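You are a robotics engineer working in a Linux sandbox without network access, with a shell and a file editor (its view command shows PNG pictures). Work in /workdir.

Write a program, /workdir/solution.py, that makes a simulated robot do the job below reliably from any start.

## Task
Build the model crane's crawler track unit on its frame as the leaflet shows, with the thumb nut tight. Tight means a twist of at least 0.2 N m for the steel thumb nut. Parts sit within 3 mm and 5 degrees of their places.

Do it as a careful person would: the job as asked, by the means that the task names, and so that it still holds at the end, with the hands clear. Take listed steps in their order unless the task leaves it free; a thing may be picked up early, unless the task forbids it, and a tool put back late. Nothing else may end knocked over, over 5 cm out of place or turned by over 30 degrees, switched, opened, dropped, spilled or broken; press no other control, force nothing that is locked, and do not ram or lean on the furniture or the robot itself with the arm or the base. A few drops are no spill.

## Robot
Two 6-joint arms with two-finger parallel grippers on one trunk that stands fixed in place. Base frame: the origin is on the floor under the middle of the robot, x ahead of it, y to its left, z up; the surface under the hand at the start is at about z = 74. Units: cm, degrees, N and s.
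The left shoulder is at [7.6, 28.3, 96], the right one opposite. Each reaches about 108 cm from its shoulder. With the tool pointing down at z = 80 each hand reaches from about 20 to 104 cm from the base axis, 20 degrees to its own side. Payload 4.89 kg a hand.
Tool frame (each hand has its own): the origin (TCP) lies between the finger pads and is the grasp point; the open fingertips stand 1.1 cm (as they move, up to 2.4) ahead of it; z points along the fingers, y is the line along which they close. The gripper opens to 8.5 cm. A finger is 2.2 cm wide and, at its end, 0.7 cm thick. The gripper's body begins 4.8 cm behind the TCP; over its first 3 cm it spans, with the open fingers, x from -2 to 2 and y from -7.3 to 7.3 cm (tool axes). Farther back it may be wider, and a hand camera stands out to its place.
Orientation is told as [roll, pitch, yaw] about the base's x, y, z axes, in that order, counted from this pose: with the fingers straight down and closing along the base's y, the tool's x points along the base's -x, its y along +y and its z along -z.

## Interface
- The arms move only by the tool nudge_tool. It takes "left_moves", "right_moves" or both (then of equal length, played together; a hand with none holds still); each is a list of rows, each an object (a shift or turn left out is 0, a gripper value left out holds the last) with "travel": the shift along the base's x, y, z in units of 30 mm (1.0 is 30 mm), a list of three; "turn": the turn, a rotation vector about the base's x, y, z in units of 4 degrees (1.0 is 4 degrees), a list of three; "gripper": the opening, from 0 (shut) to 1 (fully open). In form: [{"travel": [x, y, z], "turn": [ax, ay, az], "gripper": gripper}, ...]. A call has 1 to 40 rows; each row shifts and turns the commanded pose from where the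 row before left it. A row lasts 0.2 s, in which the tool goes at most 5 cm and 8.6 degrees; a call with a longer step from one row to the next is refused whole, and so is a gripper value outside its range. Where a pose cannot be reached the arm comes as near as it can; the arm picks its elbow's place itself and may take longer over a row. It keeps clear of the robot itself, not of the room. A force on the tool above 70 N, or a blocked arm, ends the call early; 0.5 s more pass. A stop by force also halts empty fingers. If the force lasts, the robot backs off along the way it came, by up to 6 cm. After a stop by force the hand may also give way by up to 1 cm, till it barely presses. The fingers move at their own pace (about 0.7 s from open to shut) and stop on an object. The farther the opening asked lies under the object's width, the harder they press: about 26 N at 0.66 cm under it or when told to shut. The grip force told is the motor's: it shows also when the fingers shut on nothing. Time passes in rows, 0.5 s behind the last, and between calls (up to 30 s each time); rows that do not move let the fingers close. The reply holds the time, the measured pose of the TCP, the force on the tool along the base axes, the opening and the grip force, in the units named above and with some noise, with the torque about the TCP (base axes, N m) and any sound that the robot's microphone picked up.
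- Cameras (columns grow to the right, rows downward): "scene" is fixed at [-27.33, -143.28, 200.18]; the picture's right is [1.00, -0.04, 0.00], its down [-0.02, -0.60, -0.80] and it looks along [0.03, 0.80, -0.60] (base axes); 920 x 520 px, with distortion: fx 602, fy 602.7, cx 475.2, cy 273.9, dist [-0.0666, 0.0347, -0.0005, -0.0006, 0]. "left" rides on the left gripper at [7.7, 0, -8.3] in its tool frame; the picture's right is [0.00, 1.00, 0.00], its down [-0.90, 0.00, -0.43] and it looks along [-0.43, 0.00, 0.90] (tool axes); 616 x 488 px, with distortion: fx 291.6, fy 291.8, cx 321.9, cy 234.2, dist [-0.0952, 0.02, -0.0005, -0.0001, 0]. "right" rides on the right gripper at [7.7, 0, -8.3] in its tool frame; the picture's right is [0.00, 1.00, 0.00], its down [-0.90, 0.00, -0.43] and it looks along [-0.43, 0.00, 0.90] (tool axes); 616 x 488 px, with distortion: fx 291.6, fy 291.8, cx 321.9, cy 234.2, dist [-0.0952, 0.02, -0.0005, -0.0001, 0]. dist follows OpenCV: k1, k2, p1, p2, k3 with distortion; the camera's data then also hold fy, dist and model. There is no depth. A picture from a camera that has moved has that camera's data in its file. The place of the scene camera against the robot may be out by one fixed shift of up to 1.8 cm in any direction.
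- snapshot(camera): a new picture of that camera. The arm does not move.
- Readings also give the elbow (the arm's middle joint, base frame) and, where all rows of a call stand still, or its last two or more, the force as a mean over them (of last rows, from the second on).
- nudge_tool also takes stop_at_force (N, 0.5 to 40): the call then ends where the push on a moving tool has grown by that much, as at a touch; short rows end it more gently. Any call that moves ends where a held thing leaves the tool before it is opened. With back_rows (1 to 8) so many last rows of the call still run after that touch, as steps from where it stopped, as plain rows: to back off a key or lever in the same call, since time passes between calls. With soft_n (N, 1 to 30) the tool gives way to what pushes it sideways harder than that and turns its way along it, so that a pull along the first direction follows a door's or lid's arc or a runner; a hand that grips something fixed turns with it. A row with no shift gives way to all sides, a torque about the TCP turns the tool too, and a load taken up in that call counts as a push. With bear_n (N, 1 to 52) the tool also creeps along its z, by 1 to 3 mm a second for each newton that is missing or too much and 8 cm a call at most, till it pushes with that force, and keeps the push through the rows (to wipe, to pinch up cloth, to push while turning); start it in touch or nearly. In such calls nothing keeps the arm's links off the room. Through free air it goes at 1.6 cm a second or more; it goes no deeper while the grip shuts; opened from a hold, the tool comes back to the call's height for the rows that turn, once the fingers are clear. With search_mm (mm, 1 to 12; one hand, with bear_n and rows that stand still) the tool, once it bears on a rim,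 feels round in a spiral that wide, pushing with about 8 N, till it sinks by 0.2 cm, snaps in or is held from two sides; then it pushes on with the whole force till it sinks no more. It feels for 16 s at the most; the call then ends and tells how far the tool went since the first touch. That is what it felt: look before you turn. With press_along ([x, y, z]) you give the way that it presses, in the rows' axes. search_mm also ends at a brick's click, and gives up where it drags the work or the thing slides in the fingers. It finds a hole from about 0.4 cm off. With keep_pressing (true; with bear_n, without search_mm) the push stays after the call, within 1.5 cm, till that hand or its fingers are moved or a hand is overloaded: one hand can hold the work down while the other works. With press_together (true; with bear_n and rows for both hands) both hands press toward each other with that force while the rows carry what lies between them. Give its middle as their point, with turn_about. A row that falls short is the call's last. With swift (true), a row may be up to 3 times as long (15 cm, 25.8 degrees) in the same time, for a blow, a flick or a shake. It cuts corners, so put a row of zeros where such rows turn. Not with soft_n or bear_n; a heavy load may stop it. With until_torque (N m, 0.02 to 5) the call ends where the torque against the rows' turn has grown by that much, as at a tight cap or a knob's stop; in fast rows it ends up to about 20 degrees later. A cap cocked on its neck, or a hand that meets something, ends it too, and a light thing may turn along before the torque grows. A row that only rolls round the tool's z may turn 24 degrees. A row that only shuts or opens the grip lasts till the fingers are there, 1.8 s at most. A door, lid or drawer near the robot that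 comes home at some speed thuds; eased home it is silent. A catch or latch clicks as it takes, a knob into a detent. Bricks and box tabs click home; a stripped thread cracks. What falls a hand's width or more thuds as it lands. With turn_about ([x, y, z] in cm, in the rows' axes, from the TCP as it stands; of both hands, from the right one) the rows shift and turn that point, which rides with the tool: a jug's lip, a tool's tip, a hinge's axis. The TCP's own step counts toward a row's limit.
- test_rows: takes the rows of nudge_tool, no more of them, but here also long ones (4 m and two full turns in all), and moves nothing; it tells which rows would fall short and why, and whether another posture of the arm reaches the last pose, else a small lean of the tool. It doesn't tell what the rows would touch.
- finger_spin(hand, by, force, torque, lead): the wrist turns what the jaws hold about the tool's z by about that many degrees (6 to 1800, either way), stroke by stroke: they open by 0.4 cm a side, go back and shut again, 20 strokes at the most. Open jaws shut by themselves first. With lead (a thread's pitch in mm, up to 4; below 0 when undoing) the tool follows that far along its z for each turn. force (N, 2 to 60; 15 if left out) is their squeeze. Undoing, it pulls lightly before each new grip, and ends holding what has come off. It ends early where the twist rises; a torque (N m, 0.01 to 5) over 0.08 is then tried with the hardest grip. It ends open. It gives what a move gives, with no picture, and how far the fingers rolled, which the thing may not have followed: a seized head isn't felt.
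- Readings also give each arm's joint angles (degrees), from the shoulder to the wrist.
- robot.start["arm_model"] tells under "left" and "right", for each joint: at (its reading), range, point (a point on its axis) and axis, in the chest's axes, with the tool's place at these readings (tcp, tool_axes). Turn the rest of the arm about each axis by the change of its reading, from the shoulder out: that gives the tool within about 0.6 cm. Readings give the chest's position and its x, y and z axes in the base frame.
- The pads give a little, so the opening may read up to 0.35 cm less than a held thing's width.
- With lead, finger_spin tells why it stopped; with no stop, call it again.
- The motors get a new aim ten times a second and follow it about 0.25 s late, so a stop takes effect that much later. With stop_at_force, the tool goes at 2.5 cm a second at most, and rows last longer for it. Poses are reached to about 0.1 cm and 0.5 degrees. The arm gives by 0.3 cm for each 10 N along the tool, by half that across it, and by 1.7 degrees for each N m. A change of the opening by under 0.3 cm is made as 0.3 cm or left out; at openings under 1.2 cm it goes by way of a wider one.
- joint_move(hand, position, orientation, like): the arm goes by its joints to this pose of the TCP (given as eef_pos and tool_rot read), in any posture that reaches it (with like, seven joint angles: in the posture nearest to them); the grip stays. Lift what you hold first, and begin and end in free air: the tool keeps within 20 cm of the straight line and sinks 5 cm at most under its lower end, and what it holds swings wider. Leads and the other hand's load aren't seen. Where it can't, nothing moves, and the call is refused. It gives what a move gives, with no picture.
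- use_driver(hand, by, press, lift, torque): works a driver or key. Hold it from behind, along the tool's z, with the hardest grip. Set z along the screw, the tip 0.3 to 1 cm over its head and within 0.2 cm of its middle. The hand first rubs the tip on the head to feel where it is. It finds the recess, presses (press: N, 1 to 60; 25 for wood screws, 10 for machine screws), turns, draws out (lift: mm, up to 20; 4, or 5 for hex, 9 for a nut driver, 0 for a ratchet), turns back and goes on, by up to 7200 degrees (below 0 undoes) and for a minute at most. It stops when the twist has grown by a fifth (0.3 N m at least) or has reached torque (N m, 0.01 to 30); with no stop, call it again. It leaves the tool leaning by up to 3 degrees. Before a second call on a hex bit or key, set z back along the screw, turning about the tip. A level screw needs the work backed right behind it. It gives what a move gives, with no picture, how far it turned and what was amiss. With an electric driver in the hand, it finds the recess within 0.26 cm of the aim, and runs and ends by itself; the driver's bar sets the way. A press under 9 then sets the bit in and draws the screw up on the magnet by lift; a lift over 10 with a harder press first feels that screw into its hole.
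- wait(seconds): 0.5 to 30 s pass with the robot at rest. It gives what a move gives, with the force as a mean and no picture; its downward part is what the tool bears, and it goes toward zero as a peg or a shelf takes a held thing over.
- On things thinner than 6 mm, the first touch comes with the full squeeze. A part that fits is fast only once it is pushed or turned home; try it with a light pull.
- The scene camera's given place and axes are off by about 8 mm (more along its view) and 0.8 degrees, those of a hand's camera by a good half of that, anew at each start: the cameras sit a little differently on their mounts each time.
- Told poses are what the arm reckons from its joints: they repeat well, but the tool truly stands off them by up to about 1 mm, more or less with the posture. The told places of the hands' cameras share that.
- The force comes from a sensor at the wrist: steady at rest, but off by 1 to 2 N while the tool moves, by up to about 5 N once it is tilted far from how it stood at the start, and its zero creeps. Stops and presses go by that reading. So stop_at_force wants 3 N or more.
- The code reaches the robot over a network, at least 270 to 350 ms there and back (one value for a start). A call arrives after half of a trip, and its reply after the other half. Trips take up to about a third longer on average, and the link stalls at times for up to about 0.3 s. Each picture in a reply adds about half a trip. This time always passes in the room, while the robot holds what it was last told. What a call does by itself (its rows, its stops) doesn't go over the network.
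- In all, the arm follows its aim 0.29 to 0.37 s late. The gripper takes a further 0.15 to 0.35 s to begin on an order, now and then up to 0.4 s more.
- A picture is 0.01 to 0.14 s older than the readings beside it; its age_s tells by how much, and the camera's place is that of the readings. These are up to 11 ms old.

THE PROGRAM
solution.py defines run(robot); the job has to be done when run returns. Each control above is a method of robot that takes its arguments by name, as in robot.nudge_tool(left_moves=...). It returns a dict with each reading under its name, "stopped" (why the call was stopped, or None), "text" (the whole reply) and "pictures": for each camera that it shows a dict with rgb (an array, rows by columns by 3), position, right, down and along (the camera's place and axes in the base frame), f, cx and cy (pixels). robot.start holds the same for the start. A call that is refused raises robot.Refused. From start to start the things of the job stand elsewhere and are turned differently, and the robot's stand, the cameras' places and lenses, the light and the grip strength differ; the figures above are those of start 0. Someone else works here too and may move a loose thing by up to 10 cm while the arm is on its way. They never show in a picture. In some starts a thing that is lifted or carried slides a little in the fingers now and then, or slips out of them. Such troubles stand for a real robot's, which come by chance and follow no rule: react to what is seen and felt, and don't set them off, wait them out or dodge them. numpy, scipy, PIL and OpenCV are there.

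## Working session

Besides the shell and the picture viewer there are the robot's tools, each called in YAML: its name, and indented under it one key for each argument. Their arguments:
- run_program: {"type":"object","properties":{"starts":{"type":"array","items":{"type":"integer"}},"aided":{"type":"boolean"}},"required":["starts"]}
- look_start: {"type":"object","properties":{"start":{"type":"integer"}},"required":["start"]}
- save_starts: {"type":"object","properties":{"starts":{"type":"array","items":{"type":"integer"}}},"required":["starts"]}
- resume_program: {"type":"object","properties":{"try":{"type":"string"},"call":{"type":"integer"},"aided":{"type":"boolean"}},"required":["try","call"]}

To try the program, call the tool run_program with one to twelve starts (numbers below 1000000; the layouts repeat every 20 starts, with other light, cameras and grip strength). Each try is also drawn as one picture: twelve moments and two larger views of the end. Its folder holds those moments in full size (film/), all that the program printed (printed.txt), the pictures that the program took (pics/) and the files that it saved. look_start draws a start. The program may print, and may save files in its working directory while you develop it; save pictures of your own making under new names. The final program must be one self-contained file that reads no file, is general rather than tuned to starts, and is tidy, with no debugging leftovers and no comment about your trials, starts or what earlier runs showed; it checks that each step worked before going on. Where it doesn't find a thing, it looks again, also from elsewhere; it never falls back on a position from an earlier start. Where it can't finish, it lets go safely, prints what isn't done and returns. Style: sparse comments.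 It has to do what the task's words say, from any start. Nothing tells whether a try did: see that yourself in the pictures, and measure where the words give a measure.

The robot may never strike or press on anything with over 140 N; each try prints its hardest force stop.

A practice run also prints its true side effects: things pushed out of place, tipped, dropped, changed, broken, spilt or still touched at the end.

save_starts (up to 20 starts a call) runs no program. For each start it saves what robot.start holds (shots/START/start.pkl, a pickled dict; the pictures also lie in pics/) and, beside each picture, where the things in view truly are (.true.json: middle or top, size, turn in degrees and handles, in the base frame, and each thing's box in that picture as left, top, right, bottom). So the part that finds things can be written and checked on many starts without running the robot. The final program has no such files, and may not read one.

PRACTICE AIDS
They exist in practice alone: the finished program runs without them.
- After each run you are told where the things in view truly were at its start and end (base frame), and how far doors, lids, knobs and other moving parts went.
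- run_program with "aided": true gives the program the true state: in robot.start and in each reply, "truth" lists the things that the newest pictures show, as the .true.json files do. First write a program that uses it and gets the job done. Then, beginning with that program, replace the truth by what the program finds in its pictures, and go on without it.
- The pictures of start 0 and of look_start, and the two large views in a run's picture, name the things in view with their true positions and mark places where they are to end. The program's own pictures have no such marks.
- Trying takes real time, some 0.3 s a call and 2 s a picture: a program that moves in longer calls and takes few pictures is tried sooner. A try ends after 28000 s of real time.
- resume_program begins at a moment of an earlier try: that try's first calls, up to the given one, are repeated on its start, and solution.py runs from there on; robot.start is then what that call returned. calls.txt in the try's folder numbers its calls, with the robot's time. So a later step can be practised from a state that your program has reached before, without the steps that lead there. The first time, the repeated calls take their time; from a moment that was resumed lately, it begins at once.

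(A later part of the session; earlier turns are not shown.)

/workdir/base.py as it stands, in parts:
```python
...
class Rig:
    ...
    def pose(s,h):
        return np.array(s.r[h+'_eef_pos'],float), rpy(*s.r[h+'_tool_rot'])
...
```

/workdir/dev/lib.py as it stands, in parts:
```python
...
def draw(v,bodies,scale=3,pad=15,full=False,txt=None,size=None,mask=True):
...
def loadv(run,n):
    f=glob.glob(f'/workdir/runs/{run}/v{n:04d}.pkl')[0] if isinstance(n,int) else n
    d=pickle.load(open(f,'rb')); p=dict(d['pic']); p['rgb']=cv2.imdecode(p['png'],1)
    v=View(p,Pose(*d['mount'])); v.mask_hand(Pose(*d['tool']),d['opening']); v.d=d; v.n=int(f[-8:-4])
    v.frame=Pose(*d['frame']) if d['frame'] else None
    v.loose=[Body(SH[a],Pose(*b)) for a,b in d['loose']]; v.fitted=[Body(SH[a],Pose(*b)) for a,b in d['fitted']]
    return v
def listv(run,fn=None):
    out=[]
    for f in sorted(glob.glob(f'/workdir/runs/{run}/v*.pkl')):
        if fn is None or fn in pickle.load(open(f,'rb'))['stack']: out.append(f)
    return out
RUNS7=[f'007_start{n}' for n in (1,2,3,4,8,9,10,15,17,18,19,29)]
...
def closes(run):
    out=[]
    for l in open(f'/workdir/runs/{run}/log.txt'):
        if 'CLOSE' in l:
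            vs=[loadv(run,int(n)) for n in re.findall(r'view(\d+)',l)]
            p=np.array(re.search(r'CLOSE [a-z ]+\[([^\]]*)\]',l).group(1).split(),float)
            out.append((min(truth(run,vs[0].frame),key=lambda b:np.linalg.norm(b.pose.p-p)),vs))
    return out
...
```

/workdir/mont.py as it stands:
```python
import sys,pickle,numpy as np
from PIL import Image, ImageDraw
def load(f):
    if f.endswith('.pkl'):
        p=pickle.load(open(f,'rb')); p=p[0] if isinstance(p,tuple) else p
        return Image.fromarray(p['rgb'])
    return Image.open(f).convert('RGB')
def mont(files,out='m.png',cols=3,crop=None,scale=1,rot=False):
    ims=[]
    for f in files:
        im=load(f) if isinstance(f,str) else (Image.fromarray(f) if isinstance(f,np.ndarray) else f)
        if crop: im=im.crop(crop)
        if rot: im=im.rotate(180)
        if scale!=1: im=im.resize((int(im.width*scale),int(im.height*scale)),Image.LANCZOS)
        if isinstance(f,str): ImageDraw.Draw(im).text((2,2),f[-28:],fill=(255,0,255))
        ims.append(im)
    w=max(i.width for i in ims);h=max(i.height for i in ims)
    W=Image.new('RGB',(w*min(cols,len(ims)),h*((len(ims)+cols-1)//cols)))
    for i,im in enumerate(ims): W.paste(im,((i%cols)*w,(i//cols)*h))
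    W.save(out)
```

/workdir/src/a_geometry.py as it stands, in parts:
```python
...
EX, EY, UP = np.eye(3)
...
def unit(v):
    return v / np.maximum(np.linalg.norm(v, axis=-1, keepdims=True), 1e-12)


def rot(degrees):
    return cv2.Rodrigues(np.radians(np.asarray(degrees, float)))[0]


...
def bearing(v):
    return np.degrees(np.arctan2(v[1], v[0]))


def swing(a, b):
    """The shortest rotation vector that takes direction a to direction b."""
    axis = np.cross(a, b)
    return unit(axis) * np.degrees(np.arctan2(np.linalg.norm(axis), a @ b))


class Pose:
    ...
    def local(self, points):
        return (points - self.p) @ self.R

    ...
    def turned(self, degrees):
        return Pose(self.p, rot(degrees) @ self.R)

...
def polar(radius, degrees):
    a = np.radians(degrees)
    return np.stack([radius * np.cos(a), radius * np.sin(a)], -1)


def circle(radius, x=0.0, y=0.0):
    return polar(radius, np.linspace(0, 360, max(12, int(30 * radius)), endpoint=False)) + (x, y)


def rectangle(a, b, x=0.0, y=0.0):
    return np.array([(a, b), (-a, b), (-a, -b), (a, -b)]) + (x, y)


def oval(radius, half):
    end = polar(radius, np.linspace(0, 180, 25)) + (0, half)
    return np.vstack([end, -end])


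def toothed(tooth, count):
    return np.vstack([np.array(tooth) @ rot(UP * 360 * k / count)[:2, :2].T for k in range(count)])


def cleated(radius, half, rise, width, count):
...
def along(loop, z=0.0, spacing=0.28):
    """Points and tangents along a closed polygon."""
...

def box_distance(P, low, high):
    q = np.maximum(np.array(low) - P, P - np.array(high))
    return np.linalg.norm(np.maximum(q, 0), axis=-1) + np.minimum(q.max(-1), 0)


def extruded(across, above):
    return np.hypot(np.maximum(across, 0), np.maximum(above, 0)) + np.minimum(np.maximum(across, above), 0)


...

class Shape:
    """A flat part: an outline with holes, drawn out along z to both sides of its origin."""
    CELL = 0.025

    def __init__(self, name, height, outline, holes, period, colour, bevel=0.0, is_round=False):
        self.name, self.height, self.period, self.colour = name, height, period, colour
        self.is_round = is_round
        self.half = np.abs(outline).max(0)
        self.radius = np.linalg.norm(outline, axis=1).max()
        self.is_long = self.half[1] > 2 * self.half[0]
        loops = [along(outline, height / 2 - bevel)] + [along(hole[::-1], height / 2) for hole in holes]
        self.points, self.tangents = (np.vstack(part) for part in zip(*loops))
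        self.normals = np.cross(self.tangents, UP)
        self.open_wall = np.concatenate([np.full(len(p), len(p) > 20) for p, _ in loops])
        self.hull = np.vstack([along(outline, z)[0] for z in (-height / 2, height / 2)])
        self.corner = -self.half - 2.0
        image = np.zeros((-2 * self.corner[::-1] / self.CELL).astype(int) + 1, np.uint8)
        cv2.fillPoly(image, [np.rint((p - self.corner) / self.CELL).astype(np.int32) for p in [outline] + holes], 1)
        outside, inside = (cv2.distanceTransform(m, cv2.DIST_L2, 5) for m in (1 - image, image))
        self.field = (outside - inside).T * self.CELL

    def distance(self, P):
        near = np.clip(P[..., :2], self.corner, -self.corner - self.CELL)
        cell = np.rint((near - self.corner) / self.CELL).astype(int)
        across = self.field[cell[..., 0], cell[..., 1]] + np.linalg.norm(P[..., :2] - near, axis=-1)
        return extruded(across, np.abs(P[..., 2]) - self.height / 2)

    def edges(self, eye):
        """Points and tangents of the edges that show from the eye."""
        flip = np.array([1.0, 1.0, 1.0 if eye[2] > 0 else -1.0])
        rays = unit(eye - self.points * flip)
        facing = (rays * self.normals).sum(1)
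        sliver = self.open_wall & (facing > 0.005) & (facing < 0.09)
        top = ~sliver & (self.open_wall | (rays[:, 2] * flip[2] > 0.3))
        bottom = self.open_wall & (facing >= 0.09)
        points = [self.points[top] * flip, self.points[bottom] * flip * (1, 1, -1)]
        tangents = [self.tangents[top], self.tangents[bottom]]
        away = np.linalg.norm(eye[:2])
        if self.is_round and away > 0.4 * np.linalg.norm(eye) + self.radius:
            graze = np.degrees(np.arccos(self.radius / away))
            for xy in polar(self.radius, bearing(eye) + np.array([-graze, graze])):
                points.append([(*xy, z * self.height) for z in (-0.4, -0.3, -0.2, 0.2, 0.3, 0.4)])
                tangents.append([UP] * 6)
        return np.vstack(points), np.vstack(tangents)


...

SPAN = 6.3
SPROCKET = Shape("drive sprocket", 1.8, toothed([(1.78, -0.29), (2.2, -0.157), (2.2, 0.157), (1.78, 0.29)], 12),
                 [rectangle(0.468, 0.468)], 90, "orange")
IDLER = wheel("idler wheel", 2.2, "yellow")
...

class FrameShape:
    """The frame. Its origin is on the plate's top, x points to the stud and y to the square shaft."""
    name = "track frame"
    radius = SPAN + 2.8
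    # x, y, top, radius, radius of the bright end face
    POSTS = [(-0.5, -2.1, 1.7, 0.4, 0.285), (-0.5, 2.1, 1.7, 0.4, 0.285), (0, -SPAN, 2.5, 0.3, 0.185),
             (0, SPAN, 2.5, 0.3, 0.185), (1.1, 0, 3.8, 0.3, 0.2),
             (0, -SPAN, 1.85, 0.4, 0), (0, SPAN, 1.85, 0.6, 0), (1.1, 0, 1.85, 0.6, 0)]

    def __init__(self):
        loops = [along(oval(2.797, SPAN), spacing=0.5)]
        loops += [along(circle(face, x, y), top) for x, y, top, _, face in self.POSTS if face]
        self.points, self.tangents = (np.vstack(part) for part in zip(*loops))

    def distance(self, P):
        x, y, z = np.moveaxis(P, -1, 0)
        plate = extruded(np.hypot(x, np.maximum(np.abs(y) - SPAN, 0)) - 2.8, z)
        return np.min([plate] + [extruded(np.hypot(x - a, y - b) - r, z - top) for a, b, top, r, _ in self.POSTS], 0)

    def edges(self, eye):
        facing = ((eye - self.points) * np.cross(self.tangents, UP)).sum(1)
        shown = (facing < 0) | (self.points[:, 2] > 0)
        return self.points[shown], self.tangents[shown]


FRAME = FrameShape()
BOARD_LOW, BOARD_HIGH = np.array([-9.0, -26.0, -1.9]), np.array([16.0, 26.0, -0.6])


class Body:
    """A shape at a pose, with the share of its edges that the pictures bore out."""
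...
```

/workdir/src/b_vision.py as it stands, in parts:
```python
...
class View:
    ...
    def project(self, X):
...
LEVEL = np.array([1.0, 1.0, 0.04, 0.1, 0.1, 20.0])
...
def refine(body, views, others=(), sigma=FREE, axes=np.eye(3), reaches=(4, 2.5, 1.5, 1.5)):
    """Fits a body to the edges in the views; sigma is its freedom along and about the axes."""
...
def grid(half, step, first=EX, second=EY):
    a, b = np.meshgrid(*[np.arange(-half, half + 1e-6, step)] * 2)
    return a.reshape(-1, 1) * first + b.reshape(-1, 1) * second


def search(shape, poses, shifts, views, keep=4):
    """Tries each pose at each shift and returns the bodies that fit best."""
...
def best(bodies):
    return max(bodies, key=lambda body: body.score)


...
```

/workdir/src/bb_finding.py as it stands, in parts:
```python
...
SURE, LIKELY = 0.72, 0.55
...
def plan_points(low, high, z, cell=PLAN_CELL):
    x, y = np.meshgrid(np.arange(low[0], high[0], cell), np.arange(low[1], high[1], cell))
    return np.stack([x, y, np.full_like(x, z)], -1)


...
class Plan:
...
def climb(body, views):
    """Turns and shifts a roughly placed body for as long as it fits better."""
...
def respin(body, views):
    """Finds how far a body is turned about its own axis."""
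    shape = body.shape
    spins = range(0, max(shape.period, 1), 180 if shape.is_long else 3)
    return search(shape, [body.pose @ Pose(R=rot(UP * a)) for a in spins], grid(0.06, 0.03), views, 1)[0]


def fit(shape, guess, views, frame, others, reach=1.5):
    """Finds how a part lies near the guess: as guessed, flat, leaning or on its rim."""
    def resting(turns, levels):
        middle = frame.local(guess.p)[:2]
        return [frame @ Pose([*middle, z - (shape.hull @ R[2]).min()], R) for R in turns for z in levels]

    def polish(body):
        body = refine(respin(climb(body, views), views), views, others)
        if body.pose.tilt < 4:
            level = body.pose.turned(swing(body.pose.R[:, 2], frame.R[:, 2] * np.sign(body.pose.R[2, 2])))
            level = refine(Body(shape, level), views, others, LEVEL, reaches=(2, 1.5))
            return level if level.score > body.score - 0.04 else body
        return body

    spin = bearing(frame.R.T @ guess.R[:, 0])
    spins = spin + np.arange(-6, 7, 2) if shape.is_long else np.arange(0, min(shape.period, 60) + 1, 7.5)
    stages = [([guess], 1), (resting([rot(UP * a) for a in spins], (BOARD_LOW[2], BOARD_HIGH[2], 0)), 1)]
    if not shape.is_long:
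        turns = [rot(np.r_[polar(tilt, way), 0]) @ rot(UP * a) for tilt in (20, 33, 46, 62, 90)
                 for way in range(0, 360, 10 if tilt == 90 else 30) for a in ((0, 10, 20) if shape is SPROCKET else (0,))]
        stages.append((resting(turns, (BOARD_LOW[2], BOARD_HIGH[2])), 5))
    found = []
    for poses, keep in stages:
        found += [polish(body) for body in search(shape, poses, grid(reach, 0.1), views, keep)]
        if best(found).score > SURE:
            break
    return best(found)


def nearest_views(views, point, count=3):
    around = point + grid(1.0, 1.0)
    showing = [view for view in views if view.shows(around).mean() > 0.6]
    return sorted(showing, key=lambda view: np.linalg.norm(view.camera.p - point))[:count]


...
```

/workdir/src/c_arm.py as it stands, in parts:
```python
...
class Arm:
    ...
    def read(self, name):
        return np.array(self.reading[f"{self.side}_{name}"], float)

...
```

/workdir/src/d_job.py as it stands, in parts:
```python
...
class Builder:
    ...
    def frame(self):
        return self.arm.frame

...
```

View /workdir/m.png

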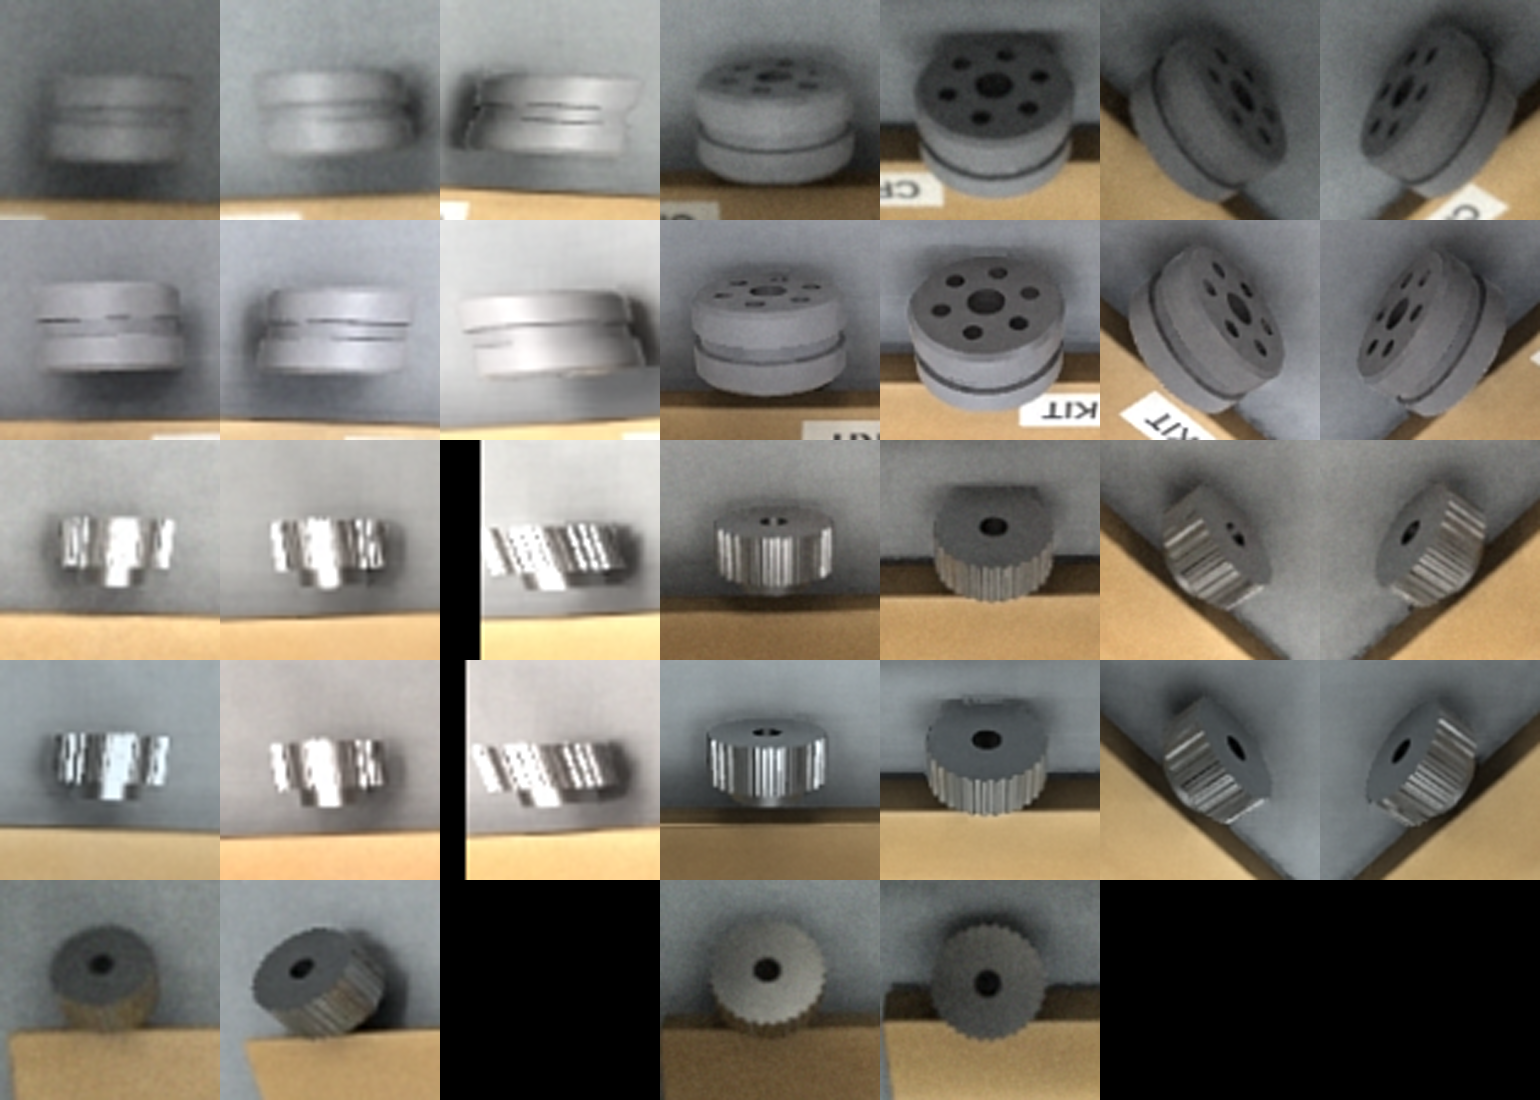

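```bash
cd /workdir && python3 - <<'EOF'
s=open('src/a_geometry.py').read()
a=s.index('class Shape:'); b=s.index('class FrameShape')
new='''class Shape:
    """A flat part: an outline with holes, drawn out along z to both sides of its origin.

    The outline shows as an edge at each of the levels. The collar is a loop on the underside.
    """
    CELL = 0.025

    def __init__(self, name, height, outline, holes, period, colour, levels=None, collar=()):
        self.name, self.height, self.period, self.colour = name, height, period, colour
        self.levels = levels or (height / 2, -height / 2)
        self.has_top = bool(collar)
        self.half = np.abs(outline).max(0)
        self.radius = np.linalg.norm(outline, axis=1).max()
        self.is_long = self.half[1] > 2 * self.half[0]
        self.is_round = not self.is_long and np.allclose(np.linalg.norm(outline, axis=1), self.radius)
        loops = [along(hole[::-1]) for hole in holes]
        self.walls = joined([along(outline)] + [loop for loop in loops if len(loop[0]) > 20])
        bores = [loop for loop in loops if len(loop[0]) <= 20]
        self.faces = {1: joined(bores), -1: joined(bores + [along(loop) for loop in collar])}
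        self.hull = np.vstack([along(outline, z)[0] for z in (-height / 2, 0, height / 2)])
        self.corner = -self.half - 2.0
        image = np.zeros((-2 * self.corner[::-1] / self.CELL).astype(int) + 1, np.uint8)
        cv2.fillPoly(image, [np.rint((p - self.corner) / self.CELL).astype(np.int32) for p in [outline] + holes], 1)
        outside, inside = (cv2.distanceTransform(m, cv2.DIST_L2, 5) for m in (1 - image, image))
        self.field = (outside - inside).T * self.CELL

    def distance(self, P):
        near = np.clip(P[..., :2], self.corner, -self.corner - self.CELL)
        cell = np.rint((near - self.corner) / self.CELL).astype(int)
        across = self.field[cell[..., 0], cell[..., 1]] + np.linalg.norm(P[..., :2] - near, axis=-1)
        return extruded(across, np.abs(P[..., 2]) - self.height / 2)

    def edges(self, eye):
        """Points and tangents of the edges that show from the eye."""
        side = 1 if eye[2] > 0 else -1
        near, *between, far = self.levels[::side]
        points, tangents = self.walls
        facing = (unit(eye - points) * np.cross(tangents, UP)).sum(1)
        shown = [(near, (facing < 0.005) | (facing > 0.09)), (far, facing > 0.09)] + [(z, facing > 0.6) for z in between]
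        edges = [(points[part] + UP * z, tangents[part]) for z, part in shown]
        if abs(unit(eye)[2]) > 0.3:
            edges.append((self.faces[side][0] + UP * side * self.height / 2, self.faces[side][1]))
        away = np.linalg.norm(eye[:2])
        if self.is_round and away > 0.4 * np.linalg.norm(eye) + self.radius:
            graze = np.degrees(np.arccos(self.radius / away))
            for xy in polar(self.radius, bearing(eye) + np.array([-graze, graze])):
                edges.append(([(*xy, z) for z in np.linspace(near, far, 8)[1:-1]], [UP] * 6))
        return joined(edges)


def wheel(name, radius, colour):
    holes = [circle(0.413)] + [circle(0.119 * radius, *xy) for xy in polar(0.58 * radius, np.arange(0, 360, 60))]
    return Shape(name, 1.8, circle(radius), holes, 60, colour, levels=(0.8, 0.2, -0.2, -0.8))


SPAN = 6.3
SPROCKET = Shape("drive sprocket", 1.8, toothed([(1.78, -0.29), (2.2, -0.157), (2.2, 0.157), (1.78, 0.29)], 12),
                 [rectangle(0.468, 0.468)], 90, "orange")
IDLER = wheel("idler wheel", 2.2, "yellow")
ROAD_WHEEL = wheel("road wheel", 1.7, "grey")
TRACK = Shape("crawler track", 1.8, cleated(2.58, SPAN, 0.12, 0.5, 46), [oval(2.235, SPAN)], 180, "black")
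GUARD = Shape("guard plate", 0.8, rectangle(1.4, 7.2),
              [circle(0.33, -0.5, SPAN), circle(0.33, -0.5, -SPAN), circle(0.33, 0.6, 0)], 360, "green")
NUT = Shape("thumb nut", 1.4, circle(1.275), [circle(0.312)], 0, "grey", levels=(0.7, -0.4), collar=[circle(0.9)])


'''
s=s[:a]+new+s[b:]
s=s.replace('''def box_distance(''','''def joined(edges):
    return tuple(np.vstack([np.empty((0, 3))] + [edge[k] for edge in edges]) for k in (0, 1))


def box_distance(''')
s=s.replace('''    """The frame. Its origin is''','''    """The frame on its board. Its origin is''')
s=s.replace('''        return np.min([plate] + [extruded(np.hypot(x - a, y - b) - r, z - top) for a, b, top, r, _ in self.POSTS], 0)
''','''        posts = [extruded(np.hypot(x - a, y - b) - r, z - top) for a, b, top, r, _ in self.POSTS]
        blocks = [box_distance(P, low, high) for low, high in self.BLOCKS]
        return np.min([plate, z - BOARD_LOW[2], box_distance(P, BOARD_LOW, BOARD_HIGH)] + posts + blocks, 0)
''')
s=s.replace('''FRAME = FrameShape()
BOARD_LOW, BOARD_HIGH = np.array([-9.0, -26.0, -1.9]), np.array([16.0, 26.0, -0.6])
''','''FRAME = FrameShape()
''')
s=s.replace('''SPAN = 6.3
''','''SPAN = 6.3
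BOARD_LOW, BOARD_HIGH = np.array([-9.0, -26.0, -1.9]), np.array([16.0, 26.0, -0.6])
''')
s=s.replace('''(1.1, 0, 1.85, 0.6, 0)]
''','''(1.1, 0, 1.85, 0.6, 0)]
    BLOCKS = []
''')
open('src/a_geometry.py','w').write(s)
EOF
cd dev; cat > s7.py <<'EOF'
from lib import *
# ortho of the blocks: late views of the aided run (guard gone)
ims=[]
vs=[loadv('007_start2',f) for f in listv('007_start2','overview')]
cal=[loadv('007_start2',f) for f in listv('007_start2','calibrate')]
for v,lo,hi in ((cal[7],(-5,-11),(5,11)),(vs[1],(-2,-21),(11,-12))):
    P=v.frame(plan_points(lo,hi,0.0,0.02)); uv=v.project(P).astype(np.float32)
    im=cv2.remap(v.rgb,uv[...,0],uv[...,1],cv2.INTER_CUBIC); im[::50,::5]=(0,0,255); im[::5,::50]=(0,0,255)
    ims.append(im.transpose(1,0,2).copy()); print(v.frame.local(v.camera.p))
im=np.zeros((650,1100+450,3),np.uint8); im[:500,:1100]=ims[0]; im[:,1100:]=ims[1]
mont([im],'/workdir/m.png')
EOF
python3 s7.py
```

```text
Traceback (most recent call last):
  File "/workdir/dev/s7.py", line 7, in <module>
    P=v.frame(plan_points(lo,hi,0.0,0.02)); uv=v.project(P).astype(np.float32)
TypeError: 'NoneType' object is not callable
```

View /workdir/m.png

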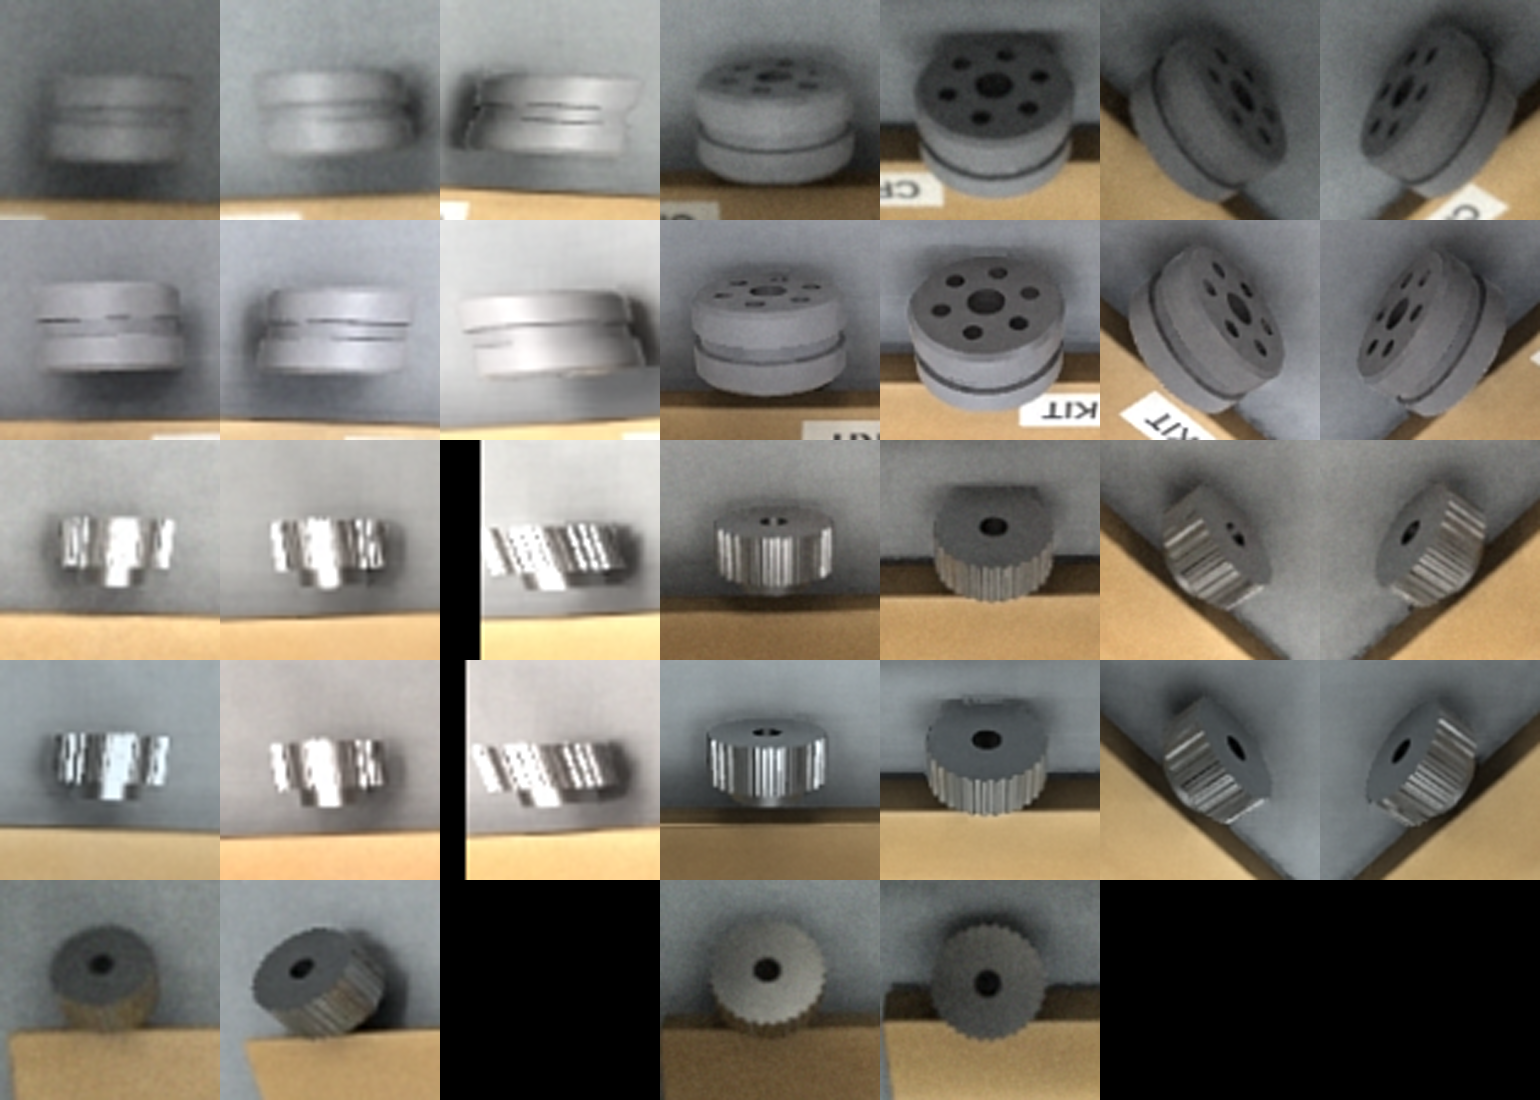

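```bash
cd /workdir/dev; sed -i 's/(cal\[7\],/(vs[2],/; s/007_start2/007_start29/g' s7.py; python3 - <<'EOF'
s=open('s7.py').read()
s=s.replace("for v,lo,hi in","near=lambda x,y:min(vs,key=lambda v:np.linalg.norm(v.frame.local(v.camera.p)[:2]-(x,y)))\nfor v,lo,hi in").replace('vs[2]','near(4,0)').replace('vs[1]','near(4,-18)')
open('s7.py','w').write(s)
EOF
python3 s7.py
```

```text
[ 3.64   0.228 27.041]
[  3.803 -18.304  26.609]
```

View /workdir/m.png

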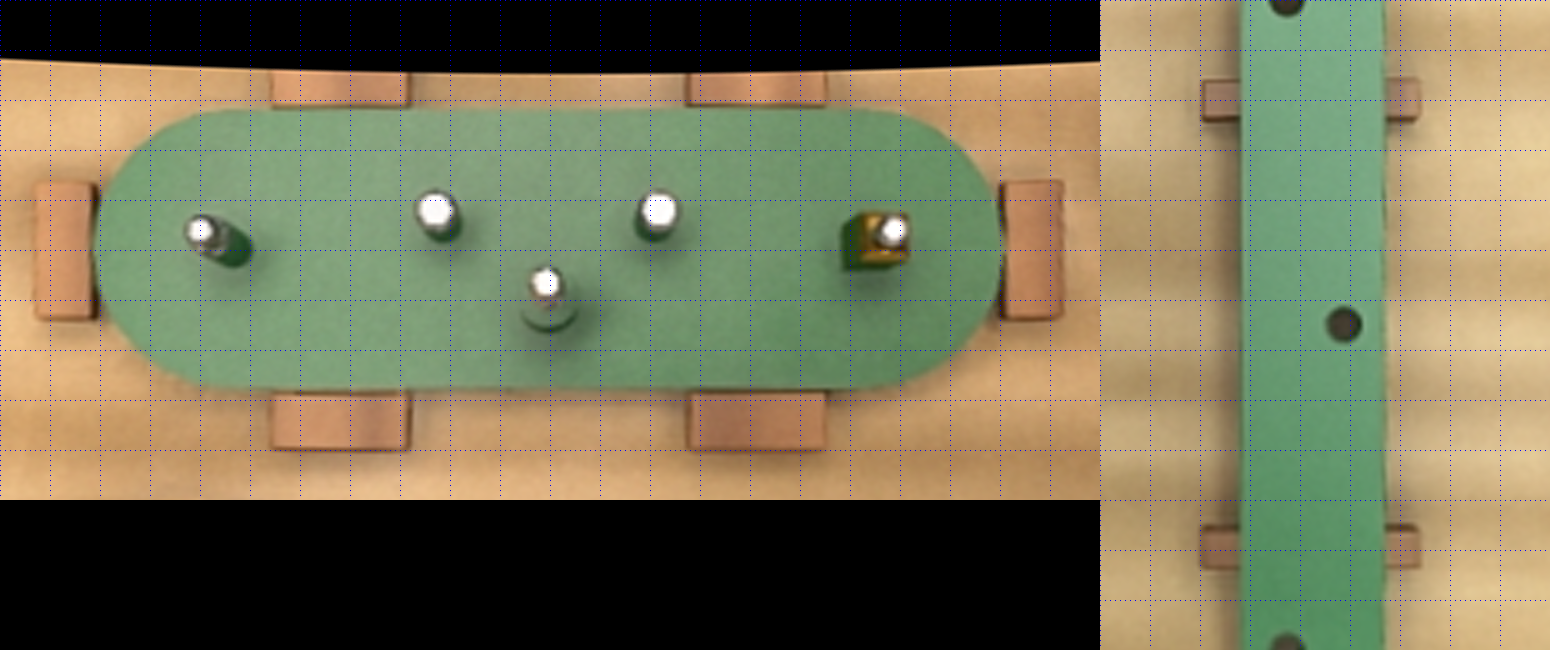

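```bash
cd /workdir && python3 - <<'EOF'
s=open('src/a_geometry.py').read()
a=s.index('class FrameShape'); b=s.index('    def edges(self, eye):\n        facing = ((eye')
new='''class FrameShape:
    """The frame on its board. Its origin is on the plate's top, x points to the stud and y to the square shaft."""
    name = "track frame"
    # x, y, top, radius, radius of the bright end face
    POSTS = [(-0.5, -2.1, 1.7, 0.4, 0.285), (-0.5, 2.1, 1.7, 0.4, 0.285), (0, -SPAN, 2.5, 0.3, 0.185),
             (0, SPAN, 2.5, 0.3, 0.185), (1.1, 0, 3.8, 0.3, 0.2),
             (0, -SPAN, 1.85, 0.4, 0), (0, SPAN, 1.85, 0.46, 0), (1.1, 0, 1.85, 0.6, 0)]
    # x, y, top, half length, half width
    BLOCKS = ([(x, y, -0.1, 0.6, 1.4) for x in (-3.45, 3.45) for y in (-4.2, 4.2)]
              + [(0, y, -0.1, 1.4, 0.6) for y in (-9.7, 9.7)] + [(x, -16.8, 0.0, 0.4, 2.2) for x in (0, 9)])

    def __init__(self):
        faces = [along(circle(face, x, y), top) for x, y, top, _, face in self.POSTS if face]
        self.points, self.tangents = joined([along(oval(2.797, SPAN), spacing=0.5)] + faces)

    def distance(self, P):
        x, y, z = np.moveaxis(P, -1, 0)
        low, high = y.min() - 4, y.max() + 4
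        plate = extruded(np.hypot(x, np.maximum(np.abs(y) - SPAN, 0)) - 2.8, z)
        posts = [extruded(np.hypot(x - a, y - b) - r, z - top) for a, b, top, r, _ in self.POSTS if low < b < high]
        blocks = [extruded(extruded(abs(x - a) - u, abs(y - b) - v), z - top)
                  for a, b, top, u, v in self.BLOCKS if low < b < high]
        return np.min([plate, z - BOARD_LOW[2], box_distance(P, BOARD_LOW, BOARD_HIGH)] + posts + blocks, 0)

'''
s=s[:a]+new+s[b:]
s=s.replace('''        self.hull = np.vstack([along(outline, z)[0] for z in (-height / 2, 0, height / 2)])
''','''        self.hull = np.vstack([along(outline, z)[0] for z in np.linspace(self.levels[0], self.levels[-1], 3)]
                              + [along(loop, z)[0] for loop in holes + [*collar] for z in (-height / 2, height / 2)])
''')
open('src/a_geometry.py','w').write(s)

s=open('src/bb_finding.py').read()
a=s.index('def fit('); b=s.index('def nearest_views')
new='''def polish(body, views, frame, others):
    """Fits a roughly placed body closely. One that would float or sink into something scores less."""
    shape = body.shape
    body = refine(respin(climb(body, views), views), views, others)
    if body.pose.tilt < (1.5 if shape.is_long else 5):
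        level = body.pose.turned(swing(body.pose.R[:, 2], frame.R[:, 2] * np.sign(body.pose.R[2, 2])))
        level = refine(Body(shape, level), views, others, LEVEL, reaches=(2, 1.5))
        body = level if level.score > body.score - 0.05 else body
    gap = min(other.distance(body.pose(shape.hull)).min() for other in others)
    body.score -= min(0.5, max(0.0, abs(gap) - 0.3))
    return body


def fit(shape, guess, views, frame, others, reach=1.5):
    """Finds how a part lies near the guess: as guessed, flat, leaning or on its rim."""
    def resting(turns, levels):
        middle = frame.local(guess.p)[:2]
        return [frame @ Pose([*middle, z - (shape.hull @ R[2]).min()], R) for R in turns for z in levels]

    spin = bearing(frame.R.T @ guess.R[:, 0])
    spins = spin + np.arange(-6, 7, 2) if shape.is_long else np.arange(0, min(shape.period, 60) + 1, 7.5)
    stages = [([guess] + resting([rot(UP * a) for a in spins], (BOARD_LOW[2], BOARD_HIGH[2], 0)), 2)]
    for tilts in () if shape.is_long else ((20, 32, 44, 58), (90, 180)):
        turns = [rot(np.r_[polar(tilt, way), 0]) @ rot(UP * a) for tilt in tilts
                 for way in range(0, 360, 10 if tilt == 90 else 30) for a in ((0, 10, 20) if shape is SPROCKET else (0,))]
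        stages.append((resting(turns, (BOARD_LOW[2], BOARD_HIGH[2])), 4))
    found = []
    for poses, keep in stages:
        found += [polish(body, views, frame, others) for body in search(shape, poses, grid(reach, 0.1), views, keep)]
        if best(found).score > SURE:
            break
    return best(found)


'''
s=s[:a]+new+s[b:]
s=s.replace('count=3):','count=4):')
open('src/bb_finding.py','w').write(s)
EOF
cd dev; cat > s8.py <<'EOF'
from lib import *
ims=[]; rng=np.random.default_rng(0)
for run in (sys.argv[1:] or RUNS7):
    for tb,vs in closes(run):
        fr=vs[0].frame; t=time.time()
        g=Pose(tb.pose.p+np.r_[rng.uniform(-0.8,0.8,2),0.3])
        b=fit(tb.shape,g,vs,fr,[Body(FRAME,fr)])
        print(run[4:],tb.shape.name[:5],f"s{b.score:.2f} t{b.pose.tilt:.0f}/{tb.pose.tilt:.0f} d",(b.pose.p-tb.pose.p).round(2),'n',b.pose.R[:,2].round(2),f'{time.time()-t:.0f}s',flush=True)
        if b.score<0.8: ims+=[draw(v,b,size=200,txt=f'{run[9:]} {b.score:.2f}') for v in vs]
mont(ims,'/workdir/m.png',cols=8)
EOF
python3 s8.py
```

```text
start1 thumb s0.88 t0/0 d [-0.12 -0.06  0.08] n [0. 0. 1.] 1s
start1 drive s0.89 t31/31 d [-0.06  0.05  0.03] n [-0.52 -0.    0.85] 1s
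start1 road  s0.87 t34/38 d [-0.11  0.02  0.  ] n [-0.55 -0.    0.83] 1s
start2 thumb s0.92 t0/0 d [ 0.06 -0.08  0.05] n [-0.  0.  1.] 1s
start2 idler s0.93 t30/30 d [ 0.11 -0.06  0.03] n [ 0.5  -0.    0.87] 1s
start2 road  s0.85 t36/35 d [ 0.16  0.04 -0.01] n [-0.58 -0.01  0.81] 1s
start2 road  s0.76 t89/90 d [0.1  0.09 0.06] n [ 1.    0.01 -0.01] 4s
start3 thumb s0.82 t0/0 d [ 0.05 -0.03  0.07] n [ 0. -0.  1.] 1s
start3 drive s0.92 t27/26 d [ 0.08 -0.06  0.06] n [-0.45  0.    0.89] 1s
start3 road  s0.81 t44/44 d [ 0.02  0.07 -0.01] n [-0.69  0.    0.72] 1s
start4 thumb s0.88 t0/0 d [ 0.01  0.02 -0.01] n [-0. -0.  1.] 1s
start4 road  s0.86 t90/90 d [-0.01 -0.05  0.06] n [-1.   -0.02  0.01] 6s
start4 drive s0.93 t25/25 d [ 0.03 -0.04  0.  ] n [-0.43  0.    0.91] 1s
start8 drive s0.90 t30/30 d [-0.07 -0.04 -0.04] n [-0.5  -0.    0.87] 1s
start8 thumb s0.86 t0/0 d [-0.    0.    0.05] n [ 0. -0.  1.] 1s
start9 thumb s0.61 t90/90 d [ 0.03  0.04 -0.07] n [-1.   -0.    0.01] 5s
start10 thumb s0.84 t42/44 d [-0.16 -0.08 -0.13] n [-0.66 -0.02  0.75] 1s
start10 drive s0.49 t65/33 d [ 0.49 -3.22  1.75] n [ 0.91 -0.    0.42] 4s
start15 thumb s0.83 t0/0 d [-0.12  0.09  0.09] n [ 0. -0.  1.] 1s
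start15 road  s0.82 t42/42 d [-0.03  0.01 -0.12] n [-0.67 -0.01  0.74] 1s
start15 road  s0.86 t34/36 d [-0.12 -0.07 -0.17] n [-0.56 -0.01  0.83] 1s
start17 thumb s0.86 t0/0 d [ 0.05 -0.02  0.08] n [-0. -0.  1.] 1s
start17 drive s0.91 t30/29 d [ 0.08  0.04 -0.07] n [-0.49 -0.    0.87] 1s
start18 thumb s0.76 t50/52 d [-0.05 -0.11 -0.05] n [-0.77 -0.01  0.64] 1s
start18 road  s0.85 t38/38 d [-0.    0.01 -0.01] n [-0.61 -0.01  0.79] 1s
start19 thumb s0.88 t33/33 d [0.01 0.09 0.05] n [-0.55 -0.04  0.84] 1s
start29 thumb s0.66 t90/90 d [-0.12 -0.09 -0.11] n [-1.   -0.01  0.01] 4s
```

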